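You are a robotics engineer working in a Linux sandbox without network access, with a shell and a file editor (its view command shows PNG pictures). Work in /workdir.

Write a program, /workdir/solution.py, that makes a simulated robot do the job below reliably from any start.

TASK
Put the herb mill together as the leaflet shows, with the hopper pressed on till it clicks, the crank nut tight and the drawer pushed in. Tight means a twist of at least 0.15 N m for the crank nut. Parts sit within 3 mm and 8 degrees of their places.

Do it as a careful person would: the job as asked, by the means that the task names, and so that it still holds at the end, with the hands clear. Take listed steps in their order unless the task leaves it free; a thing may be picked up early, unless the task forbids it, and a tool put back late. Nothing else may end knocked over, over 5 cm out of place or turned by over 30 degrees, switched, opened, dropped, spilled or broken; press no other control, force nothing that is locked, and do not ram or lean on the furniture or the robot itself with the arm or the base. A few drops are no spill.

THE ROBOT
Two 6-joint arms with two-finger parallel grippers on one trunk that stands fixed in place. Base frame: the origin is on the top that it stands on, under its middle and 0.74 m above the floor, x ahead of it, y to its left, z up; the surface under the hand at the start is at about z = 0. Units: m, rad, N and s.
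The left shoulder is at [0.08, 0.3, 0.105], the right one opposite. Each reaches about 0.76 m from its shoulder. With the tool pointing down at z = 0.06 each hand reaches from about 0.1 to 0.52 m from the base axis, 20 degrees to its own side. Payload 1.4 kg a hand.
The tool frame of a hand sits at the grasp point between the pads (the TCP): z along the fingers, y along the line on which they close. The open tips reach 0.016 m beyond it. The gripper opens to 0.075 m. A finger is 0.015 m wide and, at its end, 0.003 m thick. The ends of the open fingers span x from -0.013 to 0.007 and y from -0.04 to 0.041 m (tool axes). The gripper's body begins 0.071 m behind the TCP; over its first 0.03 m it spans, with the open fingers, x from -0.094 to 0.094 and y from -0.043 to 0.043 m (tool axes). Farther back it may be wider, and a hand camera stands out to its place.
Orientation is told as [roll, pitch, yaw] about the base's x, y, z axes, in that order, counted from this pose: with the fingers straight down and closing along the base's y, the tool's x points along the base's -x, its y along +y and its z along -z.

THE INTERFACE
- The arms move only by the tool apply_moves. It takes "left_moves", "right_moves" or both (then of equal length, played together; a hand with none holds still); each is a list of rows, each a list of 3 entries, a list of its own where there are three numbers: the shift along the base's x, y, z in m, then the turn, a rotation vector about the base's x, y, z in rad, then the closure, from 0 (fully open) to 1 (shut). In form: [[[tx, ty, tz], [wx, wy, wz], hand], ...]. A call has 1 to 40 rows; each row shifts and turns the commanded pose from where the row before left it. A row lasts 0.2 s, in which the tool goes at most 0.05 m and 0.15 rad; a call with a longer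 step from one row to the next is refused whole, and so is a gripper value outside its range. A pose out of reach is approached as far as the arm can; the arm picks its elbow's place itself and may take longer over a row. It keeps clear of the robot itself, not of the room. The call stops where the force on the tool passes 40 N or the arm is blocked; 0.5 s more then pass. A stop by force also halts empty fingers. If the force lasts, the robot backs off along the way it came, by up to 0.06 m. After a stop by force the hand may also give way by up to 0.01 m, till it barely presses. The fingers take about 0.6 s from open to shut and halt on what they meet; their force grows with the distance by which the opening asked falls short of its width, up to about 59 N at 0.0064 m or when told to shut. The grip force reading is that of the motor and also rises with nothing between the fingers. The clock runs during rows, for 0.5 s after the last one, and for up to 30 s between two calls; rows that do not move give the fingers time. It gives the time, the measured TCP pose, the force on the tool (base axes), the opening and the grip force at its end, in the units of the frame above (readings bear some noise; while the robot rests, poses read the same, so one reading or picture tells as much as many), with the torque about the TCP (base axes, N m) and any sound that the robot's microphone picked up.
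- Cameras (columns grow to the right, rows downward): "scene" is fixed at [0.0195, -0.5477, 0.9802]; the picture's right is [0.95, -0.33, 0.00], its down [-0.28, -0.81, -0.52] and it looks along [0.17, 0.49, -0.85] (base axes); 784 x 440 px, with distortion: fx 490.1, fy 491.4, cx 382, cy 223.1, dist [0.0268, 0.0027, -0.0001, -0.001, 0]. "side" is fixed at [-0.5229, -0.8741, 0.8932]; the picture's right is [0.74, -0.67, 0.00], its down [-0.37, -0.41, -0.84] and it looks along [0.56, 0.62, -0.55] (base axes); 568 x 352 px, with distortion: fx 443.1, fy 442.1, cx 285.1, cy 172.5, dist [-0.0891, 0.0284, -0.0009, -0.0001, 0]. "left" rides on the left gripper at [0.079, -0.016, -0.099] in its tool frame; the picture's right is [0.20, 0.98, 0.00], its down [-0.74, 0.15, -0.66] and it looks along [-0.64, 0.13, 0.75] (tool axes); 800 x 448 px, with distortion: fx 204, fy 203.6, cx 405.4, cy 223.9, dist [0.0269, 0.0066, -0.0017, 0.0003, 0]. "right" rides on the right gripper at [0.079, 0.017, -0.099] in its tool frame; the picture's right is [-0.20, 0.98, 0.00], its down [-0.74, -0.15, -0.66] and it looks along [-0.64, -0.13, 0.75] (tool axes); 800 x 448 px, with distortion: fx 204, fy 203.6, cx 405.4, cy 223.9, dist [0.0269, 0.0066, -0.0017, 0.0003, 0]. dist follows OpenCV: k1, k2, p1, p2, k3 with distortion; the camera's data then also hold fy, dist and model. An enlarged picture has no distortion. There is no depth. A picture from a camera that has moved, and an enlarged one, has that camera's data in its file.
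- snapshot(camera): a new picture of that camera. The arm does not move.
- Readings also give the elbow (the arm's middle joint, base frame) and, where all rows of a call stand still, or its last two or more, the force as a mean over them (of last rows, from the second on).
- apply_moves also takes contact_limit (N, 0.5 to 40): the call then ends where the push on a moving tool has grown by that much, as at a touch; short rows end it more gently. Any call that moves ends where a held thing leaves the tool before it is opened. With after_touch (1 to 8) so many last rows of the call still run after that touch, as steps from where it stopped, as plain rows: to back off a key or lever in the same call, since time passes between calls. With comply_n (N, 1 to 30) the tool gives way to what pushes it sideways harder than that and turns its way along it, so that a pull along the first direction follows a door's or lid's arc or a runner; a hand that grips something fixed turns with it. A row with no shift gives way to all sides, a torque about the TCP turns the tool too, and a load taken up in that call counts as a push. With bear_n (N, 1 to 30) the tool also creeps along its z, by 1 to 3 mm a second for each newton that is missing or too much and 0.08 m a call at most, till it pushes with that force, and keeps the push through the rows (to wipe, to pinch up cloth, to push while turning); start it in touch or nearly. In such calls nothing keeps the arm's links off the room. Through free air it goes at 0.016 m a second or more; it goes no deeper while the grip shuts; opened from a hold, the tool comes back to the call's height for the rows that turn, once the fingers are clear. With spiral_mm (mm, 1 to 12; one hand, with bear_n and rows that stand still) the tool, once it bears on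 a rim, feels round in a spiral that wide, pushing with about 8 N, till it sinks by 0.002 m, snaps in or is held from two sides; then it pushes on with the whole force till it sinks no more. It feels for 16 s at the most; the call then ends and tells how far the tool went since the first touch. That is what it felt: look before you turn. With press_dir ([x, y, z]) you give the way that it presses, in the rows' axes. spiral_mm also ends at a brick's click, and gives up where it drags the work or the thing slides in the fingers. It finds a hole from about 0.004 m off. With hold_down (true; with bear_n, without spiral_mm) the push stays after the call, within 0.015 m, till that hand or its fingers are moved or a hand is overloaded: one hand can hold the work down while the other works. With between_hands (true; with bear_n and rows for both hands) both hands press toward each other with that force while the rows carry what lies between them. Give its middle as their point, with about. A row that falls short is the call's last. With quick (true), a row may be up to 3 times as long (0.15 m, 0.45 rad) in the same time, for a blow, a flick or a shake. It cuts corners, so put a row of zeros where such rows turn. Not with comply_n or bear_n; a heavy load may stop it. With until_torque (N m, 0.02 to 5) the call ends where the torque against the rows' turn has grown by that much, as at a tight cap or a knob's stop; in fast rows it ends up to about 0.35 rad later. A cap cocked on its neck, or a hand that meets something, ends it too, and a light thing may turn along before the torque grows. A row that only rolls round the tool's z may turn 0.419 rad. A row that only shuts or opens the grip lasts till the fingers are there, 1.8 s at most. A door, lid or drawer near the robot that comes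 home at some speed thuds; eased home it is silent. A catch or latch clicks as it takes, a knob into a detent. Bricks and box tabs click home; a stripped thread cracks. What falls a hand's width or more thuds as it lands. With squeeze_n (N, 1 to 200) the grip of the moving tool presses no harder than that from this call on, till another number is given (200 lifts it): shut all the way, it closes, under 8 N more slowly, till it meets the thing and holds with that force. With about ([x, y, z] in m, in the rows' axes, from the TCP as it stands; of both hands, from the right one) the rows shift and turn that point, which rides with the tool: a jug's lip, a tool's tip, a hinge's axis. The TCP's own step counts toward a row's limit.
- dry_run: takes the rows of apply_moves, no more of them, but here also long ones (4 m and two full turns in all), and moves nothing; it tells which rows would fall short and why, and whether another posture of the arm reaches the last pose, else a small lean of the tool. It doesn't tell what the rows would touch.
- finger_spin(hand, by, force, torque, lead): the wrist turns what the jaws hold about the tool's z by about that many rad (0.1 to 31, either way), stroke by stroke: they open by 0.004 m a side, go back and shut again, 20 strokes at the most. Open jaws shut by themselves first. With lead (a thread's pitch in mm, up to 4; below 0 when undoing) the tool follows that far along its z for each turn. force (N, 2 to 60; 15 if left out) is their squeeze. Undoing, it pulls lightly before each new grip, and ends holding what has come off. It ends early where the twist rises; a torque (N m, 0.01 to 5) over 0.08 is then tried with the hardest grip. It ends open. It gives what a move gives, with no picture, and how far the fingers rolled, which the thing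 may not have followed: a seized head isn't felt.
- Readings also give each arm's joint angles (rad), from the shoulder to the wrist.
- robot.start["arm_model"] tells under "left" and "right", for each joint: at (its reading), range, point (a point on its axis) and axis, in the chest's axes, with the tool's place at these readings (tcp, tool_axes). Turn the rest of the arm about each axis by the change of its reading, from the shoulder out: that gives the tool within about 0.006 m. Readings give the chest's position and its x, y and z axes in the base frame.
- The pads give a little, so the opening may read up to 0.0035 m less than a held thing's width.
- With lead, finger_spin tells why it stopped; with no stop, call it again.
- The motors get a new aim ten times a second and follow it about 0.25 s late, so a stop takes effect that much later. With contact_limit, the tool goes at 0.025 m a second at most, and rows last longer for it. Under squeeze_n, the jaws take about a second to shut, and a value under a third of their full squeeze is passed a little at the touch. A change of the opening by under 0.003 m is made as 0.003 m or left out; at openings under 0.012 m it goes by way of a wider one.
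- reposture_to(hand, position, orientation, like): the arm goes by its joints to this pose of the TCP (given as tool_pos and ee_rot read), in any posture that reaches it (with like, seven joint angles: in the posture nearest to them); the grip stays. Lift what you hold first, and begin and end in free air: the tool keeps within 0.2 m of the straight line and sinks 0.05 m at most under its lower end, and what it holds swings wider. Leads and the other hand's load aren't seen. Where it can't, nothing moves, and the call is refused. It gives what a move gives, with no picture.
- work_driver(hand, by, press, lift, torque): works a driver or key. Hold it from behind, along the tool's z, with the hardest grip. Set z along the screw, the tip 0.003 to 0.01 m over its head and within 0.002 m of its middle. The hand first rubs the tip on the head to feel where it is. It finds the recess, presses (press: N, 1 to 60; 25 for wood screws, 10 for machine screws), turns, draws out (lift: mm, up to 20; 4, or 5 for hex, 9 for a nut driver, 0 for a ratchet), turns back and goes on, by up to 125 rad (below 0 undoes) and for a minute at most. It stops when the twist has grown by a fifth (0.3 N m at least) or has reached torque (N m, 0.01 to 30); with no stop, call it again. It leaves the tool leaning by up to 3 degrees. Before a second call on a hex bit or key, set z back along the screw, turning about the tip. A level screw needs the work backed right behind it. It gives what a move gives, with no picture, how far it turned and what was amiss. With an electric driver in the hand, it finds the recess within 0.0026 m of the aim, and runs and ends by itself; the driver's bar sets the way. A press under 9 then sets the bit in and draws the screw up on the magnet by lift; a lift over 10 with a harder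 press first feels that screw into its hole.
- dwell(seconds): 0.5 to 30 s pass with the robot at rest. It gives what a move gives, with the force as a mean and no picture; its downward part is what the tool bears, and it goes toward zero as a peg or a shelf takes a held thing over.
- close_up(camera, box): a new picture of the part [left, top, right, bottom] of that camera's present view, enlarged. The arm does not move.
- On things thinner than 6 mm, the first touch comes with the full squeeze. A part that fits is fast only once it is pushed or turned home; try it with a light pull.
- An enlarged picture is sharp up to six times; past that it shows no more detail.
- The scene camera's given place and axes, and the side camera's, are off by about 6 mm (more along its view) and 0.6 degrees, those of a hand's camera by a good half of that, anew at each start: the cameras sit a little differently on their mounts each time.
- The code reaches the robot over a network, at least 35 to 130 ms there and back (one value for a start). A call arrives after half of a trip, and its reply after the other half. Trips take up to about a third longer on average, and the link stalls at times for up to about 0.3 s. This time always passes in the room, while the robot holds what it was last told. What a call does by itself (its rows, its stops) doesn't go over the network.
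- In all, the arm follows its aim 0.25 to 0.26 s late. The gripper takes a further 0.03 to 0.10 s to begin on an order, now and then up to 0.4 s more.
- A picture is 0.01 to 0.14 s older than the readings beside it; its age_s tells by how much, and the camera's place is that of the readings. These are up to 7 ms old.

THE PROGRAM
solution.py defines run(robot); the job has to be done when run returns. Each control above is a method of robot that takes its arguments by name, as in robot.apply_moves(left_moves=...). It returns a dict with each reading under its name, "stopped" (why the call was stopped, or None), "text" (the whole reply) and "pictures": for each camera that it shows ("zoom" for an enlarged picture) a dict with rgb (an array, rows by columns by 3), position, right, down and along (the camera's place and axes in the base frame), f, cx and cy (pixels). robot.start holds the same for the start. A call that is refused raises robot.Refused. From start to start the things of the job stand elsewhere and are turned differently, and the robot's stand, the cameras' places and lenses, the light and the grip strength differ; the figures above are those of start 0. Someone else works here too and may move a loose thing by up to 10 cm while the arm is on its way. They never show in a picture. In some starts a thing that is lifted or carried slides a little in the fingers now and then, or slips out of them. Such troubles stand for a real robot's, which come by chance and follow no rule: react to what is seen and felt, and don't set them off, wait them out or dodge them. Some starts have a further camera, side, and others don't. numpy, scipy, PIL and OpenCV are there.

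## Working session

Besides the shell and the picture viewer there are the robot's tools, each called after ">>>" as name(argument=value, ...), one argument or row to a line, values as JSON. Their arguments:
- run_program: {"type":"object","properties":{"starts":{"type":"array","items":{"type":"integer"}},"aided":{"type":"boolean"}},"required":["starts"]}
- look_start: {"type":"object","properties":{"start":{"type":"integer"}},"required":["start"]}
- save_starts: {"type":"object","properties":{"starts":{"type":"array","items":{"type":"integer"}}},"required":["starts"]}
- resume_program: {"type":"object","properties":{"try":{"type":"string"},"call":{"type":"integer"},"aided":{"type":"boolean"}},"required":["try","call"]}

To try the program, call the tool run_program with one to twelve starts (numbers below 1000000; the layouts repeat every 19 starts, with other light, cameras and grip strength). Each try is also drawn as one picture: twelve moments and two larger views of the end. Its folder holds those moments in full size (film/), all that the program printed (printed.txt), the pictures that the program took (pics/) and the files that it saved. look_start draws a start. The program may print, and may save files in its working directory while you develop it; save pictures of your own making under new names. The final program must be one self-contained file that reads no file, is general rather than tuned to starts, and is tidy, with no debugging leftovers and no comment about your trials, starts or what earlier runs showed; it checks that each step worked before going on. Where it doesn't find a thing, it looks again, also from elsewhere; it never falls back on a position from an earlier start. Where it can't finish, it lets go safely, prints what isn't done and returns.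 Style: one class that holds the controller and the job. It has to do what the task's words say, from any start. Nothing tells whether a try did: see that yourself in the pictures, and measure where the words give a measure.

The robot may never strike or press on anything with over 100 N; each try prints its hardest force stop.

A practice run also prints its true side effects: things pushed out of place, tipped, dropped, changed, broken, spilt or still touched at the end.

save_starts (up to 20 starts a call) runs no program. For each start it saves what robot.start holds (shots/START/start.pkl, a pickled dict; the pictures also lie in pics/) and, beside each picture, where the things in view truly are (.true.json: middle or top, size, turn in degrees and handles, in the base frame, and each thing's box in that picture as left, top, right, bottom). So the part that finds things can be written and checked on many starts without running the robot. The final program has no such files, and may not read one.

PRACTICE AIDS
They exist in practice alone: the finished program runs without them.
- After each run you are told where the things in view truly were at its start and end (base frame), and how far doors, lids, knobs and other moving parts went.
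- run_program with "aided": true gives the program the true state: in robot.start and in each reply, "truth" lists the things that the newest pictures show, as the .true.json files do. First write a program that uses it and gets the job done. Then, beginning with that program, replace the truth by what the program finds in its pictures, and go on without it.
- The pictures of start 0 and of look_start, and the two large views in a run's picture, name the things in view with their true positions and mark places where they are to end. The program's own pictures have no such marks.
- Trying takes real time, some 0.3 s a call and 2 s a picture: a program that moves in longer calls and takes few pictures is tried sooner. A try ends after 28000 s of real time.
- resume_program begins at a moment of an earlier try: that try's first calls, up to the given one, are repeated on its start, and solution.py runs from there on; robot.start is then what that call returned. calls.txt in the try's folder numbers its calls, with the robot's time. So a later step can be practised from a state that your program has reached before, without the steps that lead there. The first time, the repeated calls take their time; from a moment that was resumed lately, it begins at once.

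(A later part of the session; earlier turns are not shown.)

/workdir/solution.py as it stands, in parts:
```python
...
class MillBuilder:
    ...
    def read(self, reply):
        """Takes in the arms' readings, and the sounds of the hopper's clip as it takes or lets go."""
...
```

>>> run_program(
  starts=[193,194,195,196,197,198,199,200,201,202,203,204],
)

```text
start 193: the program ran to its end; ended at 1183 s after 788 calls; force stops 0; side effects: none; picture: runs/061_start193/film.png
truly, at the start (base frame, m): mill base middle [0.388, 0.204, 0.035], turned 2.0 degrees; ring burr middle [0.184, 0.342, 0.02], turned -145.0 degrees; burr spindle middle [0.36, 0.403, 0.064], turned -171.0 degrees; bearing bush middle [0.356, 0.054, 0.018], turned 158.0 degrees; hopper lid middle [0.187, 0.057, 0.016], turned -12.0 degrees; mill crank middle [0.387, -0.077, 0.025], turned -8.0 degrees; mill drawer middle [0.482, 0.488, 0.027], turned 101.0 degrees; mill hopper middle [0.451, 0.609, 0.038], turned 73.0 degrees; crank nut middle [0.494, -0.122, 0.015], turned -37.0 degrees; parts board middle [0.314, 0.494, 0.009], turned -87.0 degrees; parts board middle [0.345, -0.086, 0.004], turned -87.0 degrees; washing tub middle [0.296, -0.585, 0.03], turned -90.0 degrees; tea towel middle [0.279, -0.604, 0.028], its own corners [[0.287, -0.505, 0.009], [0.387, -0.548, 0.005], [0.343, -0.604, 0.035], [0.163, -0.596, 0.005]], 17% lying open
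truly, at the end (base frame, m): mill base middle [0.388, 0.204, 0.035], turned 2.0 degrees; ring burr middle [0.387, 0.216, 0.07], turned 2.0 degrees; burr spindle middle [0.388, 0.216, 0.106], turned 179.0 degrees; bearing bush middle [0.387, 0.217, 0.106], turned -163.0 degrees; hopper lid middle [0.387, 0.217, 0.123], turned 41.0 degrees; mill crank middle [0.426, 0.217, 0.153], turned 1.0 degrees; mill drawer middle [0.389, 0.196, 0.031], turned 2.0 degrees; mill hopper middle [0.388, 0.216, 0.088], turned 18.0 degrees; crank nut middle [0.388, 0.216, 0.155], turned -101.0 degrees; parts board middle [0.314, 0.494, 0.009], turned -87.0 degrees; parts board middle [0.345, -0.086, 0.004], turned -87.0 degrees; washing tub middle [0.296, -0.585, 0.03], turned -90.0 degrees; tea towel middle [0.279, -0.604, 0.028], its own corners [[0.287, -0.505, 0.009], [0.387, -0.548, 0.005], [0.343, -0.604, 0.035], [0.163, -0.596, 0.005]], 17% lying open; leaflet middle [0.591, 0.218, 0.133], turned -87.0 degrees
The mill is put together.

start 194: the program ran to its end; ended at 1158 s after 773 calls; force stops 0; side effects: none; picture: runs/061_start194/film.png
truly, at the start (base frame, m): mill base middle [0.375, -0.005, 0.035], turned -22.0 degrees; ring burr middle [0.377, 0.412, 0.019], turned 95.0 degrees; burr spindle middle [0.22, 0.063, 0.056], turned 160.0 degrees; bearing bush middle [0.324, -0.258, 0.018], turned 132.0 degrees; hopper lid middle [0.423, -0.19, 0.019], turned -78.0 degrees; mill crank middle [0.204, -0.287, 0.025], turned 62.0 degrees; mill drawer middle [0.249, 0.26, 0.027], turned 57.0 degrees; mill hopper middle [0.452, 0.265, 0.038], turned 158.0 degrees; crank nut middle [0.401, -0.277, 0.015], turned 68.0 degrees; parts board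 middle [0.346, 0.258, 0.009], turned -90.0 degrees; parts board middle [0.346, -0.322, 0.004], turned -90.0 degrees; leaflet middle [0.607, -0.032, 0.133], turned -90.0 degrees
truly, at the end (base frame, m): mill base middle [0.375, -0.005, 0.035], turned -22.0 degrees; ring burr middle [0.379, 0.006, 0.07], turned -21.0 degrees; burr spindle middle [0.38, 0.006, 0.106], turned 62.0 degrees; bearing bush middle [0.38, 0.006, 0.106], turned 119.0 degrees; hopper lid middle [0.379, 0.006, 0.123], turned -47.0 degrees; mill crank middle [0.415, -0.009, 0.153], turned -23.0 degrees; mill drawer middle [0.372, -0.013, 0.031], turned -22.0 degrees; mill hopper middle [0.379, 0.006, 0.088], turned 117.0 degrees; crank nut middle [0.38, 0.006, 0.155], turned -90.0 degrees; parts board middle [0.346, 0.258, 0.009], turned -90.0 degrees; parts board middle [0.346, -0.322, 0.004], turned -90.0 degrees
Trying to fit the nut: the right arm was stopped in row 10 (right hand): the held thing left the tool; the commanded pose is now the measured one.
The mill is put together.

start 195: the program ran to its end; ended at 1178 s after 762 calls; force stops 0; side effects: none; picture: runs/061_start195/film.png
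truly, at the start (base frame, m): mill base middle [0.307, 0.004, 0.035], turned 94.0 degrees; ring burr middle [0.503, 0.291, 0.02], turned -15.0 degrees; burr spindle middle [0.376, 0.155, 0.064], turned -49.0 degrees; bearing bush middle [0.535, -0.29, 0.01], turned 85.0 degrees; hopper lid middle [0.359, -0.237, 0.019], turned 11.0 degrees; mill crank middle [0.215, -0.291, 0.025], turned -25.0 degrees; mill drawer middle [0.303, 0.323, 0.027], turned -157.0 degrees; mill hopper middle [0.562, 0.38, 0.036], turned 91.0 degrees; crank nut middle [0.194, -0.19, 0.015], turned -97.0 degrees; parts board middle [0.375, 0.285, 0.009], turned -94.0 degrees; parts board middle [0.332, -0.293, 0.004], turned -94.0 degrees; leaflet middle [0.614, -0.023, 0.133], turned -94.0 degrees
truly, at the end (base frame, m): mill base middle [0.307, 0.004, 0.035], turned 94.0 degrees; ring burr middle [0.294, 0.003, 0.07], turned -86.0 degrees; burr spindle middle [0.295, 0.004, 0.106], turned 86.0 degrees; bearing bush middle [0.294, 0.003, 0.106], turned 38.0 degrees; hopper lid middle [0.294, 0.003, 0.123], turned 61.0 degrees; mill crank middle [0.294, 0.042, 0.153], turned 91.0 degrees; mill drawer middle [0.315, 0.006, 0.031], turned 94.0 degrees; mill hopper middle [0.295, 0.004, 0.088], turned 38.0 degrees; crank nut middle [0.294, 0.004, 0.155], turned -9.0 degrees; parts board middle [0.332, -0.293, 0.004], turned -94.0 degrees; parts board middle [0.375, 0.285, 0.009], turned -94.0 degrees
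The mill is put together.

start 196: the program ran to its end; ended at 995 s after 678 calls; force stops 0; side effects: none; picture: runs/061_start196/film.png
truly, at the start (base frame, m): mill base middle [0.342, -0.013, 0.035], turned -114.0 degrees; ring burr middle [0.354, 0.164, 0.02], turned 64.0 degrees; burr spindle middle [0.417, 0.419, 0.064], turned 78.0 degrees; bearing bush middle [0.286, -0.3, 0.018], turned -165.0 degrees; hopper lid middle [0.42, -0.194, 0.019], turned 41.0 degrees; mill crank middle [0.407, -0.386, 0.025], turned -85.0 degrees; mill drawer middle [0.202, 0.226, 0.027], turned -20.0 degrees; mill hopper middle [0.511, 0.383, 0.036], turned -164.0 degrees; crank nut middle [0.479, -0.384, 0.015], turned -102.0 degrees; parts board middle [0.361, -0.305, 0.004], turned -87.0 degrees; parts board middle [0.336, 0.275, 0.009], turned -88.0 degrees; leaflet middle [0.61, -0.003, 0.133], turned -87.0 degrees
truly, at the end (base frame, m): mill base middle [0.342, -0.013, 0.035], turned -114.0 degrees; ring burr middle [0.353, -0.018, 0.07], turned 66.0 degrees; burr spindle middle [0.353, -0.018, 0.107], turned -115.0 degrees; bearing bush middle [0.353, -0.018, 0.106], turned -130.0 degrees; hopper lid middle [0.353, -0.018, 0.123], turned 60.0 degrees; mill crank middle [0.338, -0.054, 0.152], turned -113.0 degrees; mill drawer middle [0.335, -0.009, 0.031], turned -114.0 degrees; mill hopper middle [0.353, -0.017, 0.088], turned 144.0 degrees; crank nut middle [0.353, -0.019, 0.155], turned 87.0 degrees; parts board middle [0.336, 0.275, 0.009], turned -88.0 degrees; parts board middle [0.361, -0.305, 0.004], turned -87.0 degrees
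The mill is put together.

start 197: the program ran to its end; ended at 1191 s after 803 calls; force stops 0; side effects: none; picture: runs/061_start197/film.png
truly, at the start (base frame, m): mill base middle [0.341, -0.026, 0.035], turned 52.0 degrees; ring burr middle [0.425, 0.23, 0.02], turned 111.0 degrees; burr spindle middle [0.208, 0.227, 0.064], turned -129.0 degrees; bearing bush middle [0.173, -0.336, 0.018], turned 60.0 degrees; hopper lid middle [0.497, -0.423, 0.017], turned -31.0 degrees; mill crank middle [0.298, -0.46, 0.027], turned -79.0 degrees; mill drawer middle [0.253, 0.372, 0.027], turned 162.0 degrees; mill hopper middle [0.448, 0.349, 0.038], turned -173.0 degrees; crank nut middle [0.369, -0.234, 0.015], turned 34.0 degrees; parts board middle [0.358, 0.262, 0.009], turned -93.0 degrees; parts board middle [0.327, -0.318, 0.004], turned -93.0 degrees; washing tub middle [0.296, -0.785, 0.03], turned -90.0 degrees; tea towel middle [0.279, -0.804, 0.028], its own corners [[0.287, -0.705, 0.009], [0.387, -0.748, 0.005], [0.343, -0.804, 0.035], [0.163, -0.796, 0.005]], 17% lying open; leaflet middle [0.604, -0.042, 0.133], turned -93.0 degrees
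truly, at the end (base frame, m): mill base middle [0.341, -0.026, 0.035], turned 52.0 degrees; ring burr middle [0.331, -0.019, 0.07], turned 53.0 degrees; burr spindle middle [0.332, -0.019, 0.107], turned -132.0 degrees; bearing bush middle [0.332, -0.019, 0.106], turned -176.0 degrees; hopper lid middle [0.332, -0.019, 0.123], turned 60.0 degrees; mill crank middle [0.356, 0.012, 0.153], turned 52.0 degrees; mill drawer middle [0.348, -0.031, 0.031], turned 52.0 degrees; mill hopper middle [0.332, -0.019, 0.088], turned 140.0 degrees; crank nut middle [0.333, -0.018, 0.155], turned 25.0 degrees; parts board middle [0.327, -0.318, 0.004], turned -93.0 degrees; parts board middle [0.358, 0.261, 0.009], turned -93.0 degrees
The mill is put together.

start 198: the program ran to its end; ended at 1172 s after 761 calls; force stops 0; side effects: none; picture: runs/061_start198/film.png
truly, at the start (base frame, m): mill base middle [0.319, 0.085, 0.035], turned 127.0 degrees; ring burr middle [0.2, 0.302, 0.02], turned 7.0 degrees; burr spindle middle [0.469, -0.035, 0.056], turned 99.0 degrees; bearing bush middle [0.209, -0.306, 0.018], turned -117.0 degrees; hopper lid middle [0.248, -0.134, 0.019], turned -179.0 degrees; mill crank middle [0.256, -0.365, 0.025], turned 24.0 degrees; mill drawer middle [0.202, 0.458, 0.027], turned -44.0 degrees; mill hopper middle [0.418, 0.411, 0.038], turned 178.0 degrees; crank nut middle [0.364, -0.304, 0.015], turned 162.0 degrees; parts board middle [0.346, 0.358, 0.009], turned -90.0 degrees; parts board middle [0.346, -0.222, 0.004], turned -90.0 degrees; leaflet middle [0.607, 0.068, 0.133], turned -90.0 degrees; washing tub middle [0.296, -0.685, 0.03], turned -90.0 degrees; tea towel middle [0.279, -0.704, 0.028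], its own corners [[0.287, -0.605, 0.009], [0.387, -0.648, 0.005], [0.343, -0.704, 0.035], [0.163, -0.696, 0.005]], 17% lying open
truly, at the end (base frame, m): mill base middle [0.319, 0.085, 0.035], turned 127.0 degrees; ring burr middle [0.309, 0.078, 0.07], turned 128.0 degrees; burr spindle middle [0.309, 0.079, 0.107], turned -147.0 degrees; bearing bush middle [0.309, 0.079, 0.106], turned 61.0 degrees; hopper lid middle [0.309, 0.079, 0.123], turned -180.0 degrees; mill crank middle [0.285, 0.109, 0.152], turned 129.0 degrees; mill drawer middle [0.326, 0.09, 0.031], turned 127.0 degrees; mill hopper middle [0.309, 0.078, 0.088], turned 107.0 degrees; crank nut middle [0.309, 0.08, 0.155], turned -163.0 degrees; parts board middle [0.346, 0.358, 0.009], turned -90.0 degrees; parts board middle [0.346, -0.222, 0.004], turned -90.0 degrees; leaflet middle [0.607, 0.068, 0.133], turned -90.0 degrees
The mill is put together.

start 199: the program ran to its end; ended at 1219 s after 777 calls; force stops 0; side effects: none; picture: runs/061_start199/film.png
truly, at the start (base frame, m): mill base middle [0.362, 0.161, 0.035], turned 159.0 degrees; ring burr middle [0.386, 0.352, 0.02], turned -49.0 degrees; burr spindle middle [0.221, 0.257, 0.056], turned -163.0 degrees; bearing bush middle [0.206, 0.114, 0.01], turned -115.0 degrees; hopper lid middle [0.475, -0.232, 0.019], turned -14.0 degrees; mill crank middle [0.202, -0.184, 0.025], turned 169.0 degrees; mill drawer middle [0.211, 0.385, 0.027], turned -19.0 degrees; mill hopper middle [0.29, 0.565, 0.038], turned 151.0 degrees; crank nut middle [0.193, -0.077, 0.015], turned 53.0 degrees; parts board middle [0.377, 0.46, 0.009], turned -92.0 degrees; parts board middle [0.356, -0.119, 0.004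], turned -92.0 degrees; leaflet middle [0.628, 0.161, 0.133], turned -92.0 degrees; washing tub middle [0.296, -0.585, 0.03], turned -90.0 degrees; tea towel middle [0.279, -0.604, 0.028], its own corners [[0.287, -0.505, 0.009], [0.387, -0.548, 0.005], [0.343, -0.604, 0.035], [0.163, -0.596, 0.005]], 17% lying open
truly, at the end (base frame, m): mill base middle [0.362, 0.162, 0.035], turned 159.0 degrees; ring burr middle [0.357, 0.151, 0.07], turned -22.0 degrees; burr spindle middle [0.357, 0.151, 0.107], turned 150.0 degrees; bearing bush middle [0.358, 0.151, 0.106], turned -65.0 degrees; hopper lid middle [0.358, 0.151, 0.123], turned 9.0 degrees; mill crank middle [0.321, 0.166, 0.152], turned 157.0 degrees; mill drawer middle [0.366, 0.169, 0.031], turned 159.0 degrees; mill hopper middle [0.358, 0.15, 0.088], turned 67.0 degrees; crank nut middle [0.357, 0.152, 0.155], turned 108.0 degrees; parts board middle [0.377, 0.46, 0.009], turned -92.0 degrees; parts board middle [0.356, -0.119, 0.004], turned -92.0 degrees; washing tub middle [0.296, -0.585, 0.03], turned -90.0 degrees; tea towel middle [0.279, -0.604, 0.028], its own corners [[0.287, -0.505, 0.009], [0.387, -0.548, 0.005], [0.343, -0.604, 0.035], [0.163, -0.596, 0.005]], 17% lying open; leaflet middle [0.628, 0.161, 0.133], turned -92.0 degrees
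The mill is put together.

start 200: the program ran to its end; ended at 1064 s after 736 calls; force stops 0; side effects: none; picture: runs/061_start200/film.png
truly, at the start (base frame, m): mill base middle [0.31, -0.113, 0.035], turned -165.0 degrees; ring burr middle [0.345, 0.063, 0.02], turned -71.0 degrees; burr spindle middle [0.616, 0.122, 0.01], turned 127.0 degrees; bearing bush middle [0.4, -0.526, 0.018], turned -90.0 degrees; hopper lid middle [0.433, -0.289, 0.019], turned 138.0 degrees; mill crank middle [0.239, -0.392, 0.025], turned 12.0 degrees; mill drawer middle [0.244, 0.265, 0.027], turned -54.0 degrees; mill hopper middle [0.525, 0.264, 0.038], turned -168.0 degrees; crank nut middle [0.325, -0.278, 0.015], turned -38.0 degrees; parts board middle [0.376, 0.162, 0.009], turned -91.0 degrees; parts board middle [0.364, -0.418, 0.004], turned -91.0 degrees; leaflet middle [0.631, -0.133, 0.133], turned -91.0 degrees
truly, at the end (base frame, m): mill base middle [0.31, -0.113, 0.035], turned -165.0 degrees; ring burr middle [0.313, -0.125, 0.07], turned -164.0 degrees; burr spindle middle [0.313, -0.125, 0.107], turned 100.0 degrees; bearing bush middle [0.313, -0.125, 0.106], turned -47.0 degrees; hopper lid middle [0.313, -0.124, 0.123], turned 172.0 degrees; mill crank middle [0.275, -0.133, 0.152], turned -168.0 degrees; mill drawer middle [0.309, -0.105, 0.031], turned -165.0 degrees; mill hopper middle [0.313, -0.125, 0.088], turned 134.0 degrees; crank nut middle [0.312, -0.125, 0.155], turned 81.0 degrees; parts board middle [0.364, -0.418, 0.004], turned -91.0 degrees; parts board middle [0.376, 0.162, 0.009], turned -91.0 degrees; leaflet middle [0.631, -0.133, 0.133], turned -91.0 degrees
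The mill is put together.

start 201: the program ran to its end; ended at 1142 s after 808 calls; force stops 0; side effects: none; picture: runs/061_start201/film.png
truly, at the start (base frame, m): mill base middle [0.386, 0.041, 0.035], turned -91.0 degrees; ring burr middle [0.213, 0.197, 0.02], turned 139.0 degrees; burr spindle middle [0.232, -0.019, 0.056], turned -165.0 degrees; bearing bush middle [0.414, -0.167, 0.018], turned -22.0 degrees; hopper lid middle [0.206, -0.222, 0.019], turned -84.0 degrees; mill crank middle [0.496, -0.392, 0.025], turned -28.0 degrees; mill drawer middle [0.258, 0.372, 0.027], turned 81.0 degrees; mill hopper middle [0.381, 0.198, 0.038], turned 48.0 degrees; crank nut middle [0.486, -0.259, 0.015], turned 34.0 degrees; parts board middle [0.355, 0.321, 0.009], turned -89.0 degrees; parts board middle [0.364, -0.26, 0.004], turned -89.0 degrees; leaflet middle [0.621, 0.035, 0.133], turned -89.0 degrees; washing tub middle [0.296, -0.685, 0.03], turned -90.0 degrees; tea towel middle [0.279, -0.704, 0.028], its own corners [[0.287, -0.605, 0.009], [0.387, -0.648, 0.005], [0.343, -0.704, 0.035], [0.163, -0.696, 0.005]], 17% lying open
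truly, at the end (base frame, m): mill base middle [0.386, 0.041, 0.035], turned -91.0 degrees; ring burr middle [0.398, 0.041, 0.07], turned 90.0 degrees; burr spindle middle [0.398, 0.04, 0.107], turned 85.0 degrees; bearing bush middle [0.398, 0.04, 0.106], turned -3.0 degrees; hopper lid middle [0.398, 0.041, 0.123], turned -25.0 degrees; mill crank middle [0.399, 0.001, 0.152], turned -89.0 degrees; mill drawer middle [0.378, 0.04, 0.031], turned -91.0 degrees; mill hopper middle [0.398, 0.041, 0.088], turned 43.0 degrees; crank nut middle [0.398, 0.039, 0.155], turned -157.0 degrees; parts board middle [0.364, -0.26, 0.004], turned -89.0 degrees; parts board middle [0.355, 0.321, 0.009], turned -89.0 degrees
Trying to fit the lid: the lid won't go in.
The mill is put together.

start 202: the program ran to its end; ended at 1172 s after 758 calls; force stops 0; side effects: none; picture: runs/061_start202/film.png
truly, at the start (base frame, m): mill base middle [0.34, 0.043, 0.035], turned -18.0 degrees; ring burr middle [0.358, 0.212, 0.02], turned -16.0 degrees; burr spindle middle [0.251, 0.429, 0.064], turned 47.0 degrees; bearing bush middle [0.353, -0.055, 0.01], turned 127.0 degrees; hopper lid middle [0.428, -0.21, 0.019], turned 137.0 degrees; mill crank middle [0.2, -0.187, 0.025], turned 109.0 degrees; mill drawer middle [0.507, 0.49, 0.027], turned 67.0 degrees; mill hopper middle [0.505, 0.361, 0.038], turned -171.0 degrees; crank nut middle [0.219, -0.277, 0.015], turned -83.0 degrees; parts board middle [0.346, -0.238, 0.004], turned -92.0 degrees; parts board middle [0.371, 0.342, 0.009], turned -92.0 degrees; leaflet middle [0.62, 0.041, 0.133], turned -92.0 degrees; washing tub middle [0.296, -0.685, 0.03], turned -90.0 degrees; tea towel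 middle [0.279, -0.704, 0.028], its own corners [[0.287, -0.605, 0.009], [0.387, -0.648, 0.005], [0.343, -0.704, 0.035], [0.163, -0.696, 0.005]], 17% lying open
truly, at the end (base frame, m): mill base middle [0.34, 0.043, 0.035], turned -18.0 degrees; ring burr middle [0.344, 0.055, 0.07], turned -18.0 degrees; burr spindle middle [0.344, 0.055, 0.106], turned 160.0 degrees; bearing bush middle [0.343, 0.055, 0.106], turned -41.0 degrees; hopper lid middle [0.343, 0.055, 0.123], turned -176.0 degrees; mill crank middle [0.38, 0.043, 0.153], turned -18.0 degrees; mill drawer middle [0.338, 0.035, 0.031], turned -18.0 degrees; mill hopper middle [0.344, 0.055, 0.088], turned 139.0 degrees; crank nut middle [0.344, 0.055, 0.155], turned 37.0 degrees; parts board middle [0.371, 0.342, 0.009], turned -92.0 degrees; parts board middle [0.346, -0.238, 0.004], turned -92.0 degrees
The mill is put together.

start 203: the program ran to its end; ended at 1167 s after 831 calls; force stops 0; side effects: none; picture: runs/061_start203/film.png
truly, at the start (base frame, m): mill base middle [0.373, 0.257, 0.035], turned -88.0 degrees; ring burr middle [0.263, 0.638, 0.02], turned 75.0 degrees; burr spindle middle [0.259, 0.378, 0.056], turned -27.0 degrees; bearing bush middle [0.169, 0.117, 0.018], turned 51.0 degrees; hopper lid middle [0.366, 0.065, 0.019], turned 9.0 degrees; mill crank middle [0.414, -0.043, 0.025], turned -138.0 degrees; mill drawer middle [0.162, 0.652, 0.027], turned -164.0 degrees; mill hopper middle [0.461, 0.594, 0.038], turned 174.0 degrees; crank nut middle [0.193, -0.083, 0.015], turned -14.0 degrees; leaflet middle [0.578, 0.281, 0.133], turned -91.0 degrees; washing tub middle [0.296, -0.485, 0.03], turned -90.0 degrees; tea towel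 middle [0.279, -0.504, 0.028], its own corners [[0.287, -0.405, 0.009], [0.387, -0.448, 0.005], [0.343, -0.504, 0.035], [0.163, -0.496, 0.005]], 17% lying open; parts board middle [0.32, 0.574, 0.009], turned -91.0 degrees; parts board middle [0.314, -0.006, 0.004], turned -91.0 degrees
truly, at the end (base frame, m): mill base middle [0.373, 0.257, 0.035], turned -88.0 degrees; ring burr middle [0.385, 0.258, 0.07], turned 92.0 degrees; burr spindle middle [0.385, 0.257, 0.107], turned -93.0 degrees; bearing bush middle [0.386, 0.258, 0.106], turned 133.0 degrees; hopper lid middle [0.386, 0.258, 0.123], turned 33.0 degrees; mill crank middle [0.388, 0.219, 0.152], turned -86.0 degrees; mill drawer middle [0.365, 0.258, 0.031], turned -88.0 degrees; mill hopper middle [0.385, 0.258, 0.088], turned 137.0 degrees; crank nut middle [0.386, 0.257, 0.155], turned -4.0 degrees; tea towel middle [0.279, -0.504, 0.028], its own corners [[0.287, -0.405, 0.009], [0.387, -0.448, 0.005], [0.343, -0.504, 0.035], [0.163, -0.496, 0.005]], 17% lying open; washing tub middle [0.296, -0.485, 0.03], turned -90.0 degrees; leaflet middle [0.578, 0.281, 0.133], turned -91.0 degrees; parts board middle [0.32, 0.574, 0.009], turned -91.0 degrees; parts board middle [0.314, -0.006, 0.004], turned -91.0 degrees
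The mill is put together.

start 204: the program ran to its end; ended at 1296 s after 792 calls; force stops 0; side effects: none; picture: runs/061_start204/film.png
truly, at the start (base frame, m): mill base middle [0.355, 0.085, 0.035], turned 61.0 degrees; ring burr middle [0.386, 0.301, 0.02], turned 145.0 degrees; burr spindle middle [0.588, 0.33, 0.01], turned -52.0 degrees; bearing bush middle [0.393, -0.289, 0.018], turned -111.0 degrees; hopper lid middle [0.385, -0.379, 0.017], turned 6.0 degrees; mill crank middle [0.182, -0.271, 0.025], turned -52.0 degrees; mill drawer middle [0.196, 0.175, 0.023], turned 5.0 degrees; mill hopper middle [0.398, 0.399, 0.038], turned -174.0 degrees; crank nut middle [0.298, -0.054, 0.007], turned -107.0 degrees; parts board middle [0.346, 0.358, 0.009], turned -90.0 degrees; parts board middle [0.346, -0.222, 0.004], turned -90.0 degrees; leaflet middle [0.607, 0.068, 0.133], turned -90.0 degrees; washing tub middle [0.296, -0.685, 0.03], turned -90.0 degrees; tea towel middle [0.279, -0.704, 0.028], its own corners [[0.287, -0.605, 0.009], [0.387, -0.648, 0.005], [0.343, -0.704, 0.035], [0.163, -0.696, 0.005]], 17% lying open
truly, at the end (base frame, m): mill base middle [0.356, 0.085, 0.035], turned 61.0 degrees; ring burr middle [0.345, 0.091, 0.07], turned 62.0 degrees; burr spindle middle [0.345, 0.092, 0.106], turned 147.0 degrees; bearing bush middle [0.345, 0.091, 0.106], turned -40.0 degrees; hopper lid middle [0.345, 0.091, 0.123], turned 91.0 degrees; mill crank middle [0.365, 0.125, 0.153], turned 59.0 degrees; mill drawer middle [0.363, 0.081, 0.031], turned 61.0 degrees; mill hopper middle [0.345, 0.091, 0.088], turned 130.0 degrees; crank nut middle [0.345, 0.092, 0.155], turned -54.0 degrees; parts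 board middle [0.346, -0.222, 0.004], turned -90.0 degrees; parts board middle [0.346, 0.358, 0.009], turned -90.0 degrees
Trying to fit the spindle: the right arm finds no clear way.
The mill is put together.
```

```bash
cd /workdir && cmp solution.py final_061.py && echo same && python3 -c "import ast;ast.parse(open('solution.py').read());print('ok')" && wc -l solution.py && grep -nE "open\(|truth|pickle|imwrite|DEV" solution.py | head
```

```text
same
ok
2325 solution.py
```

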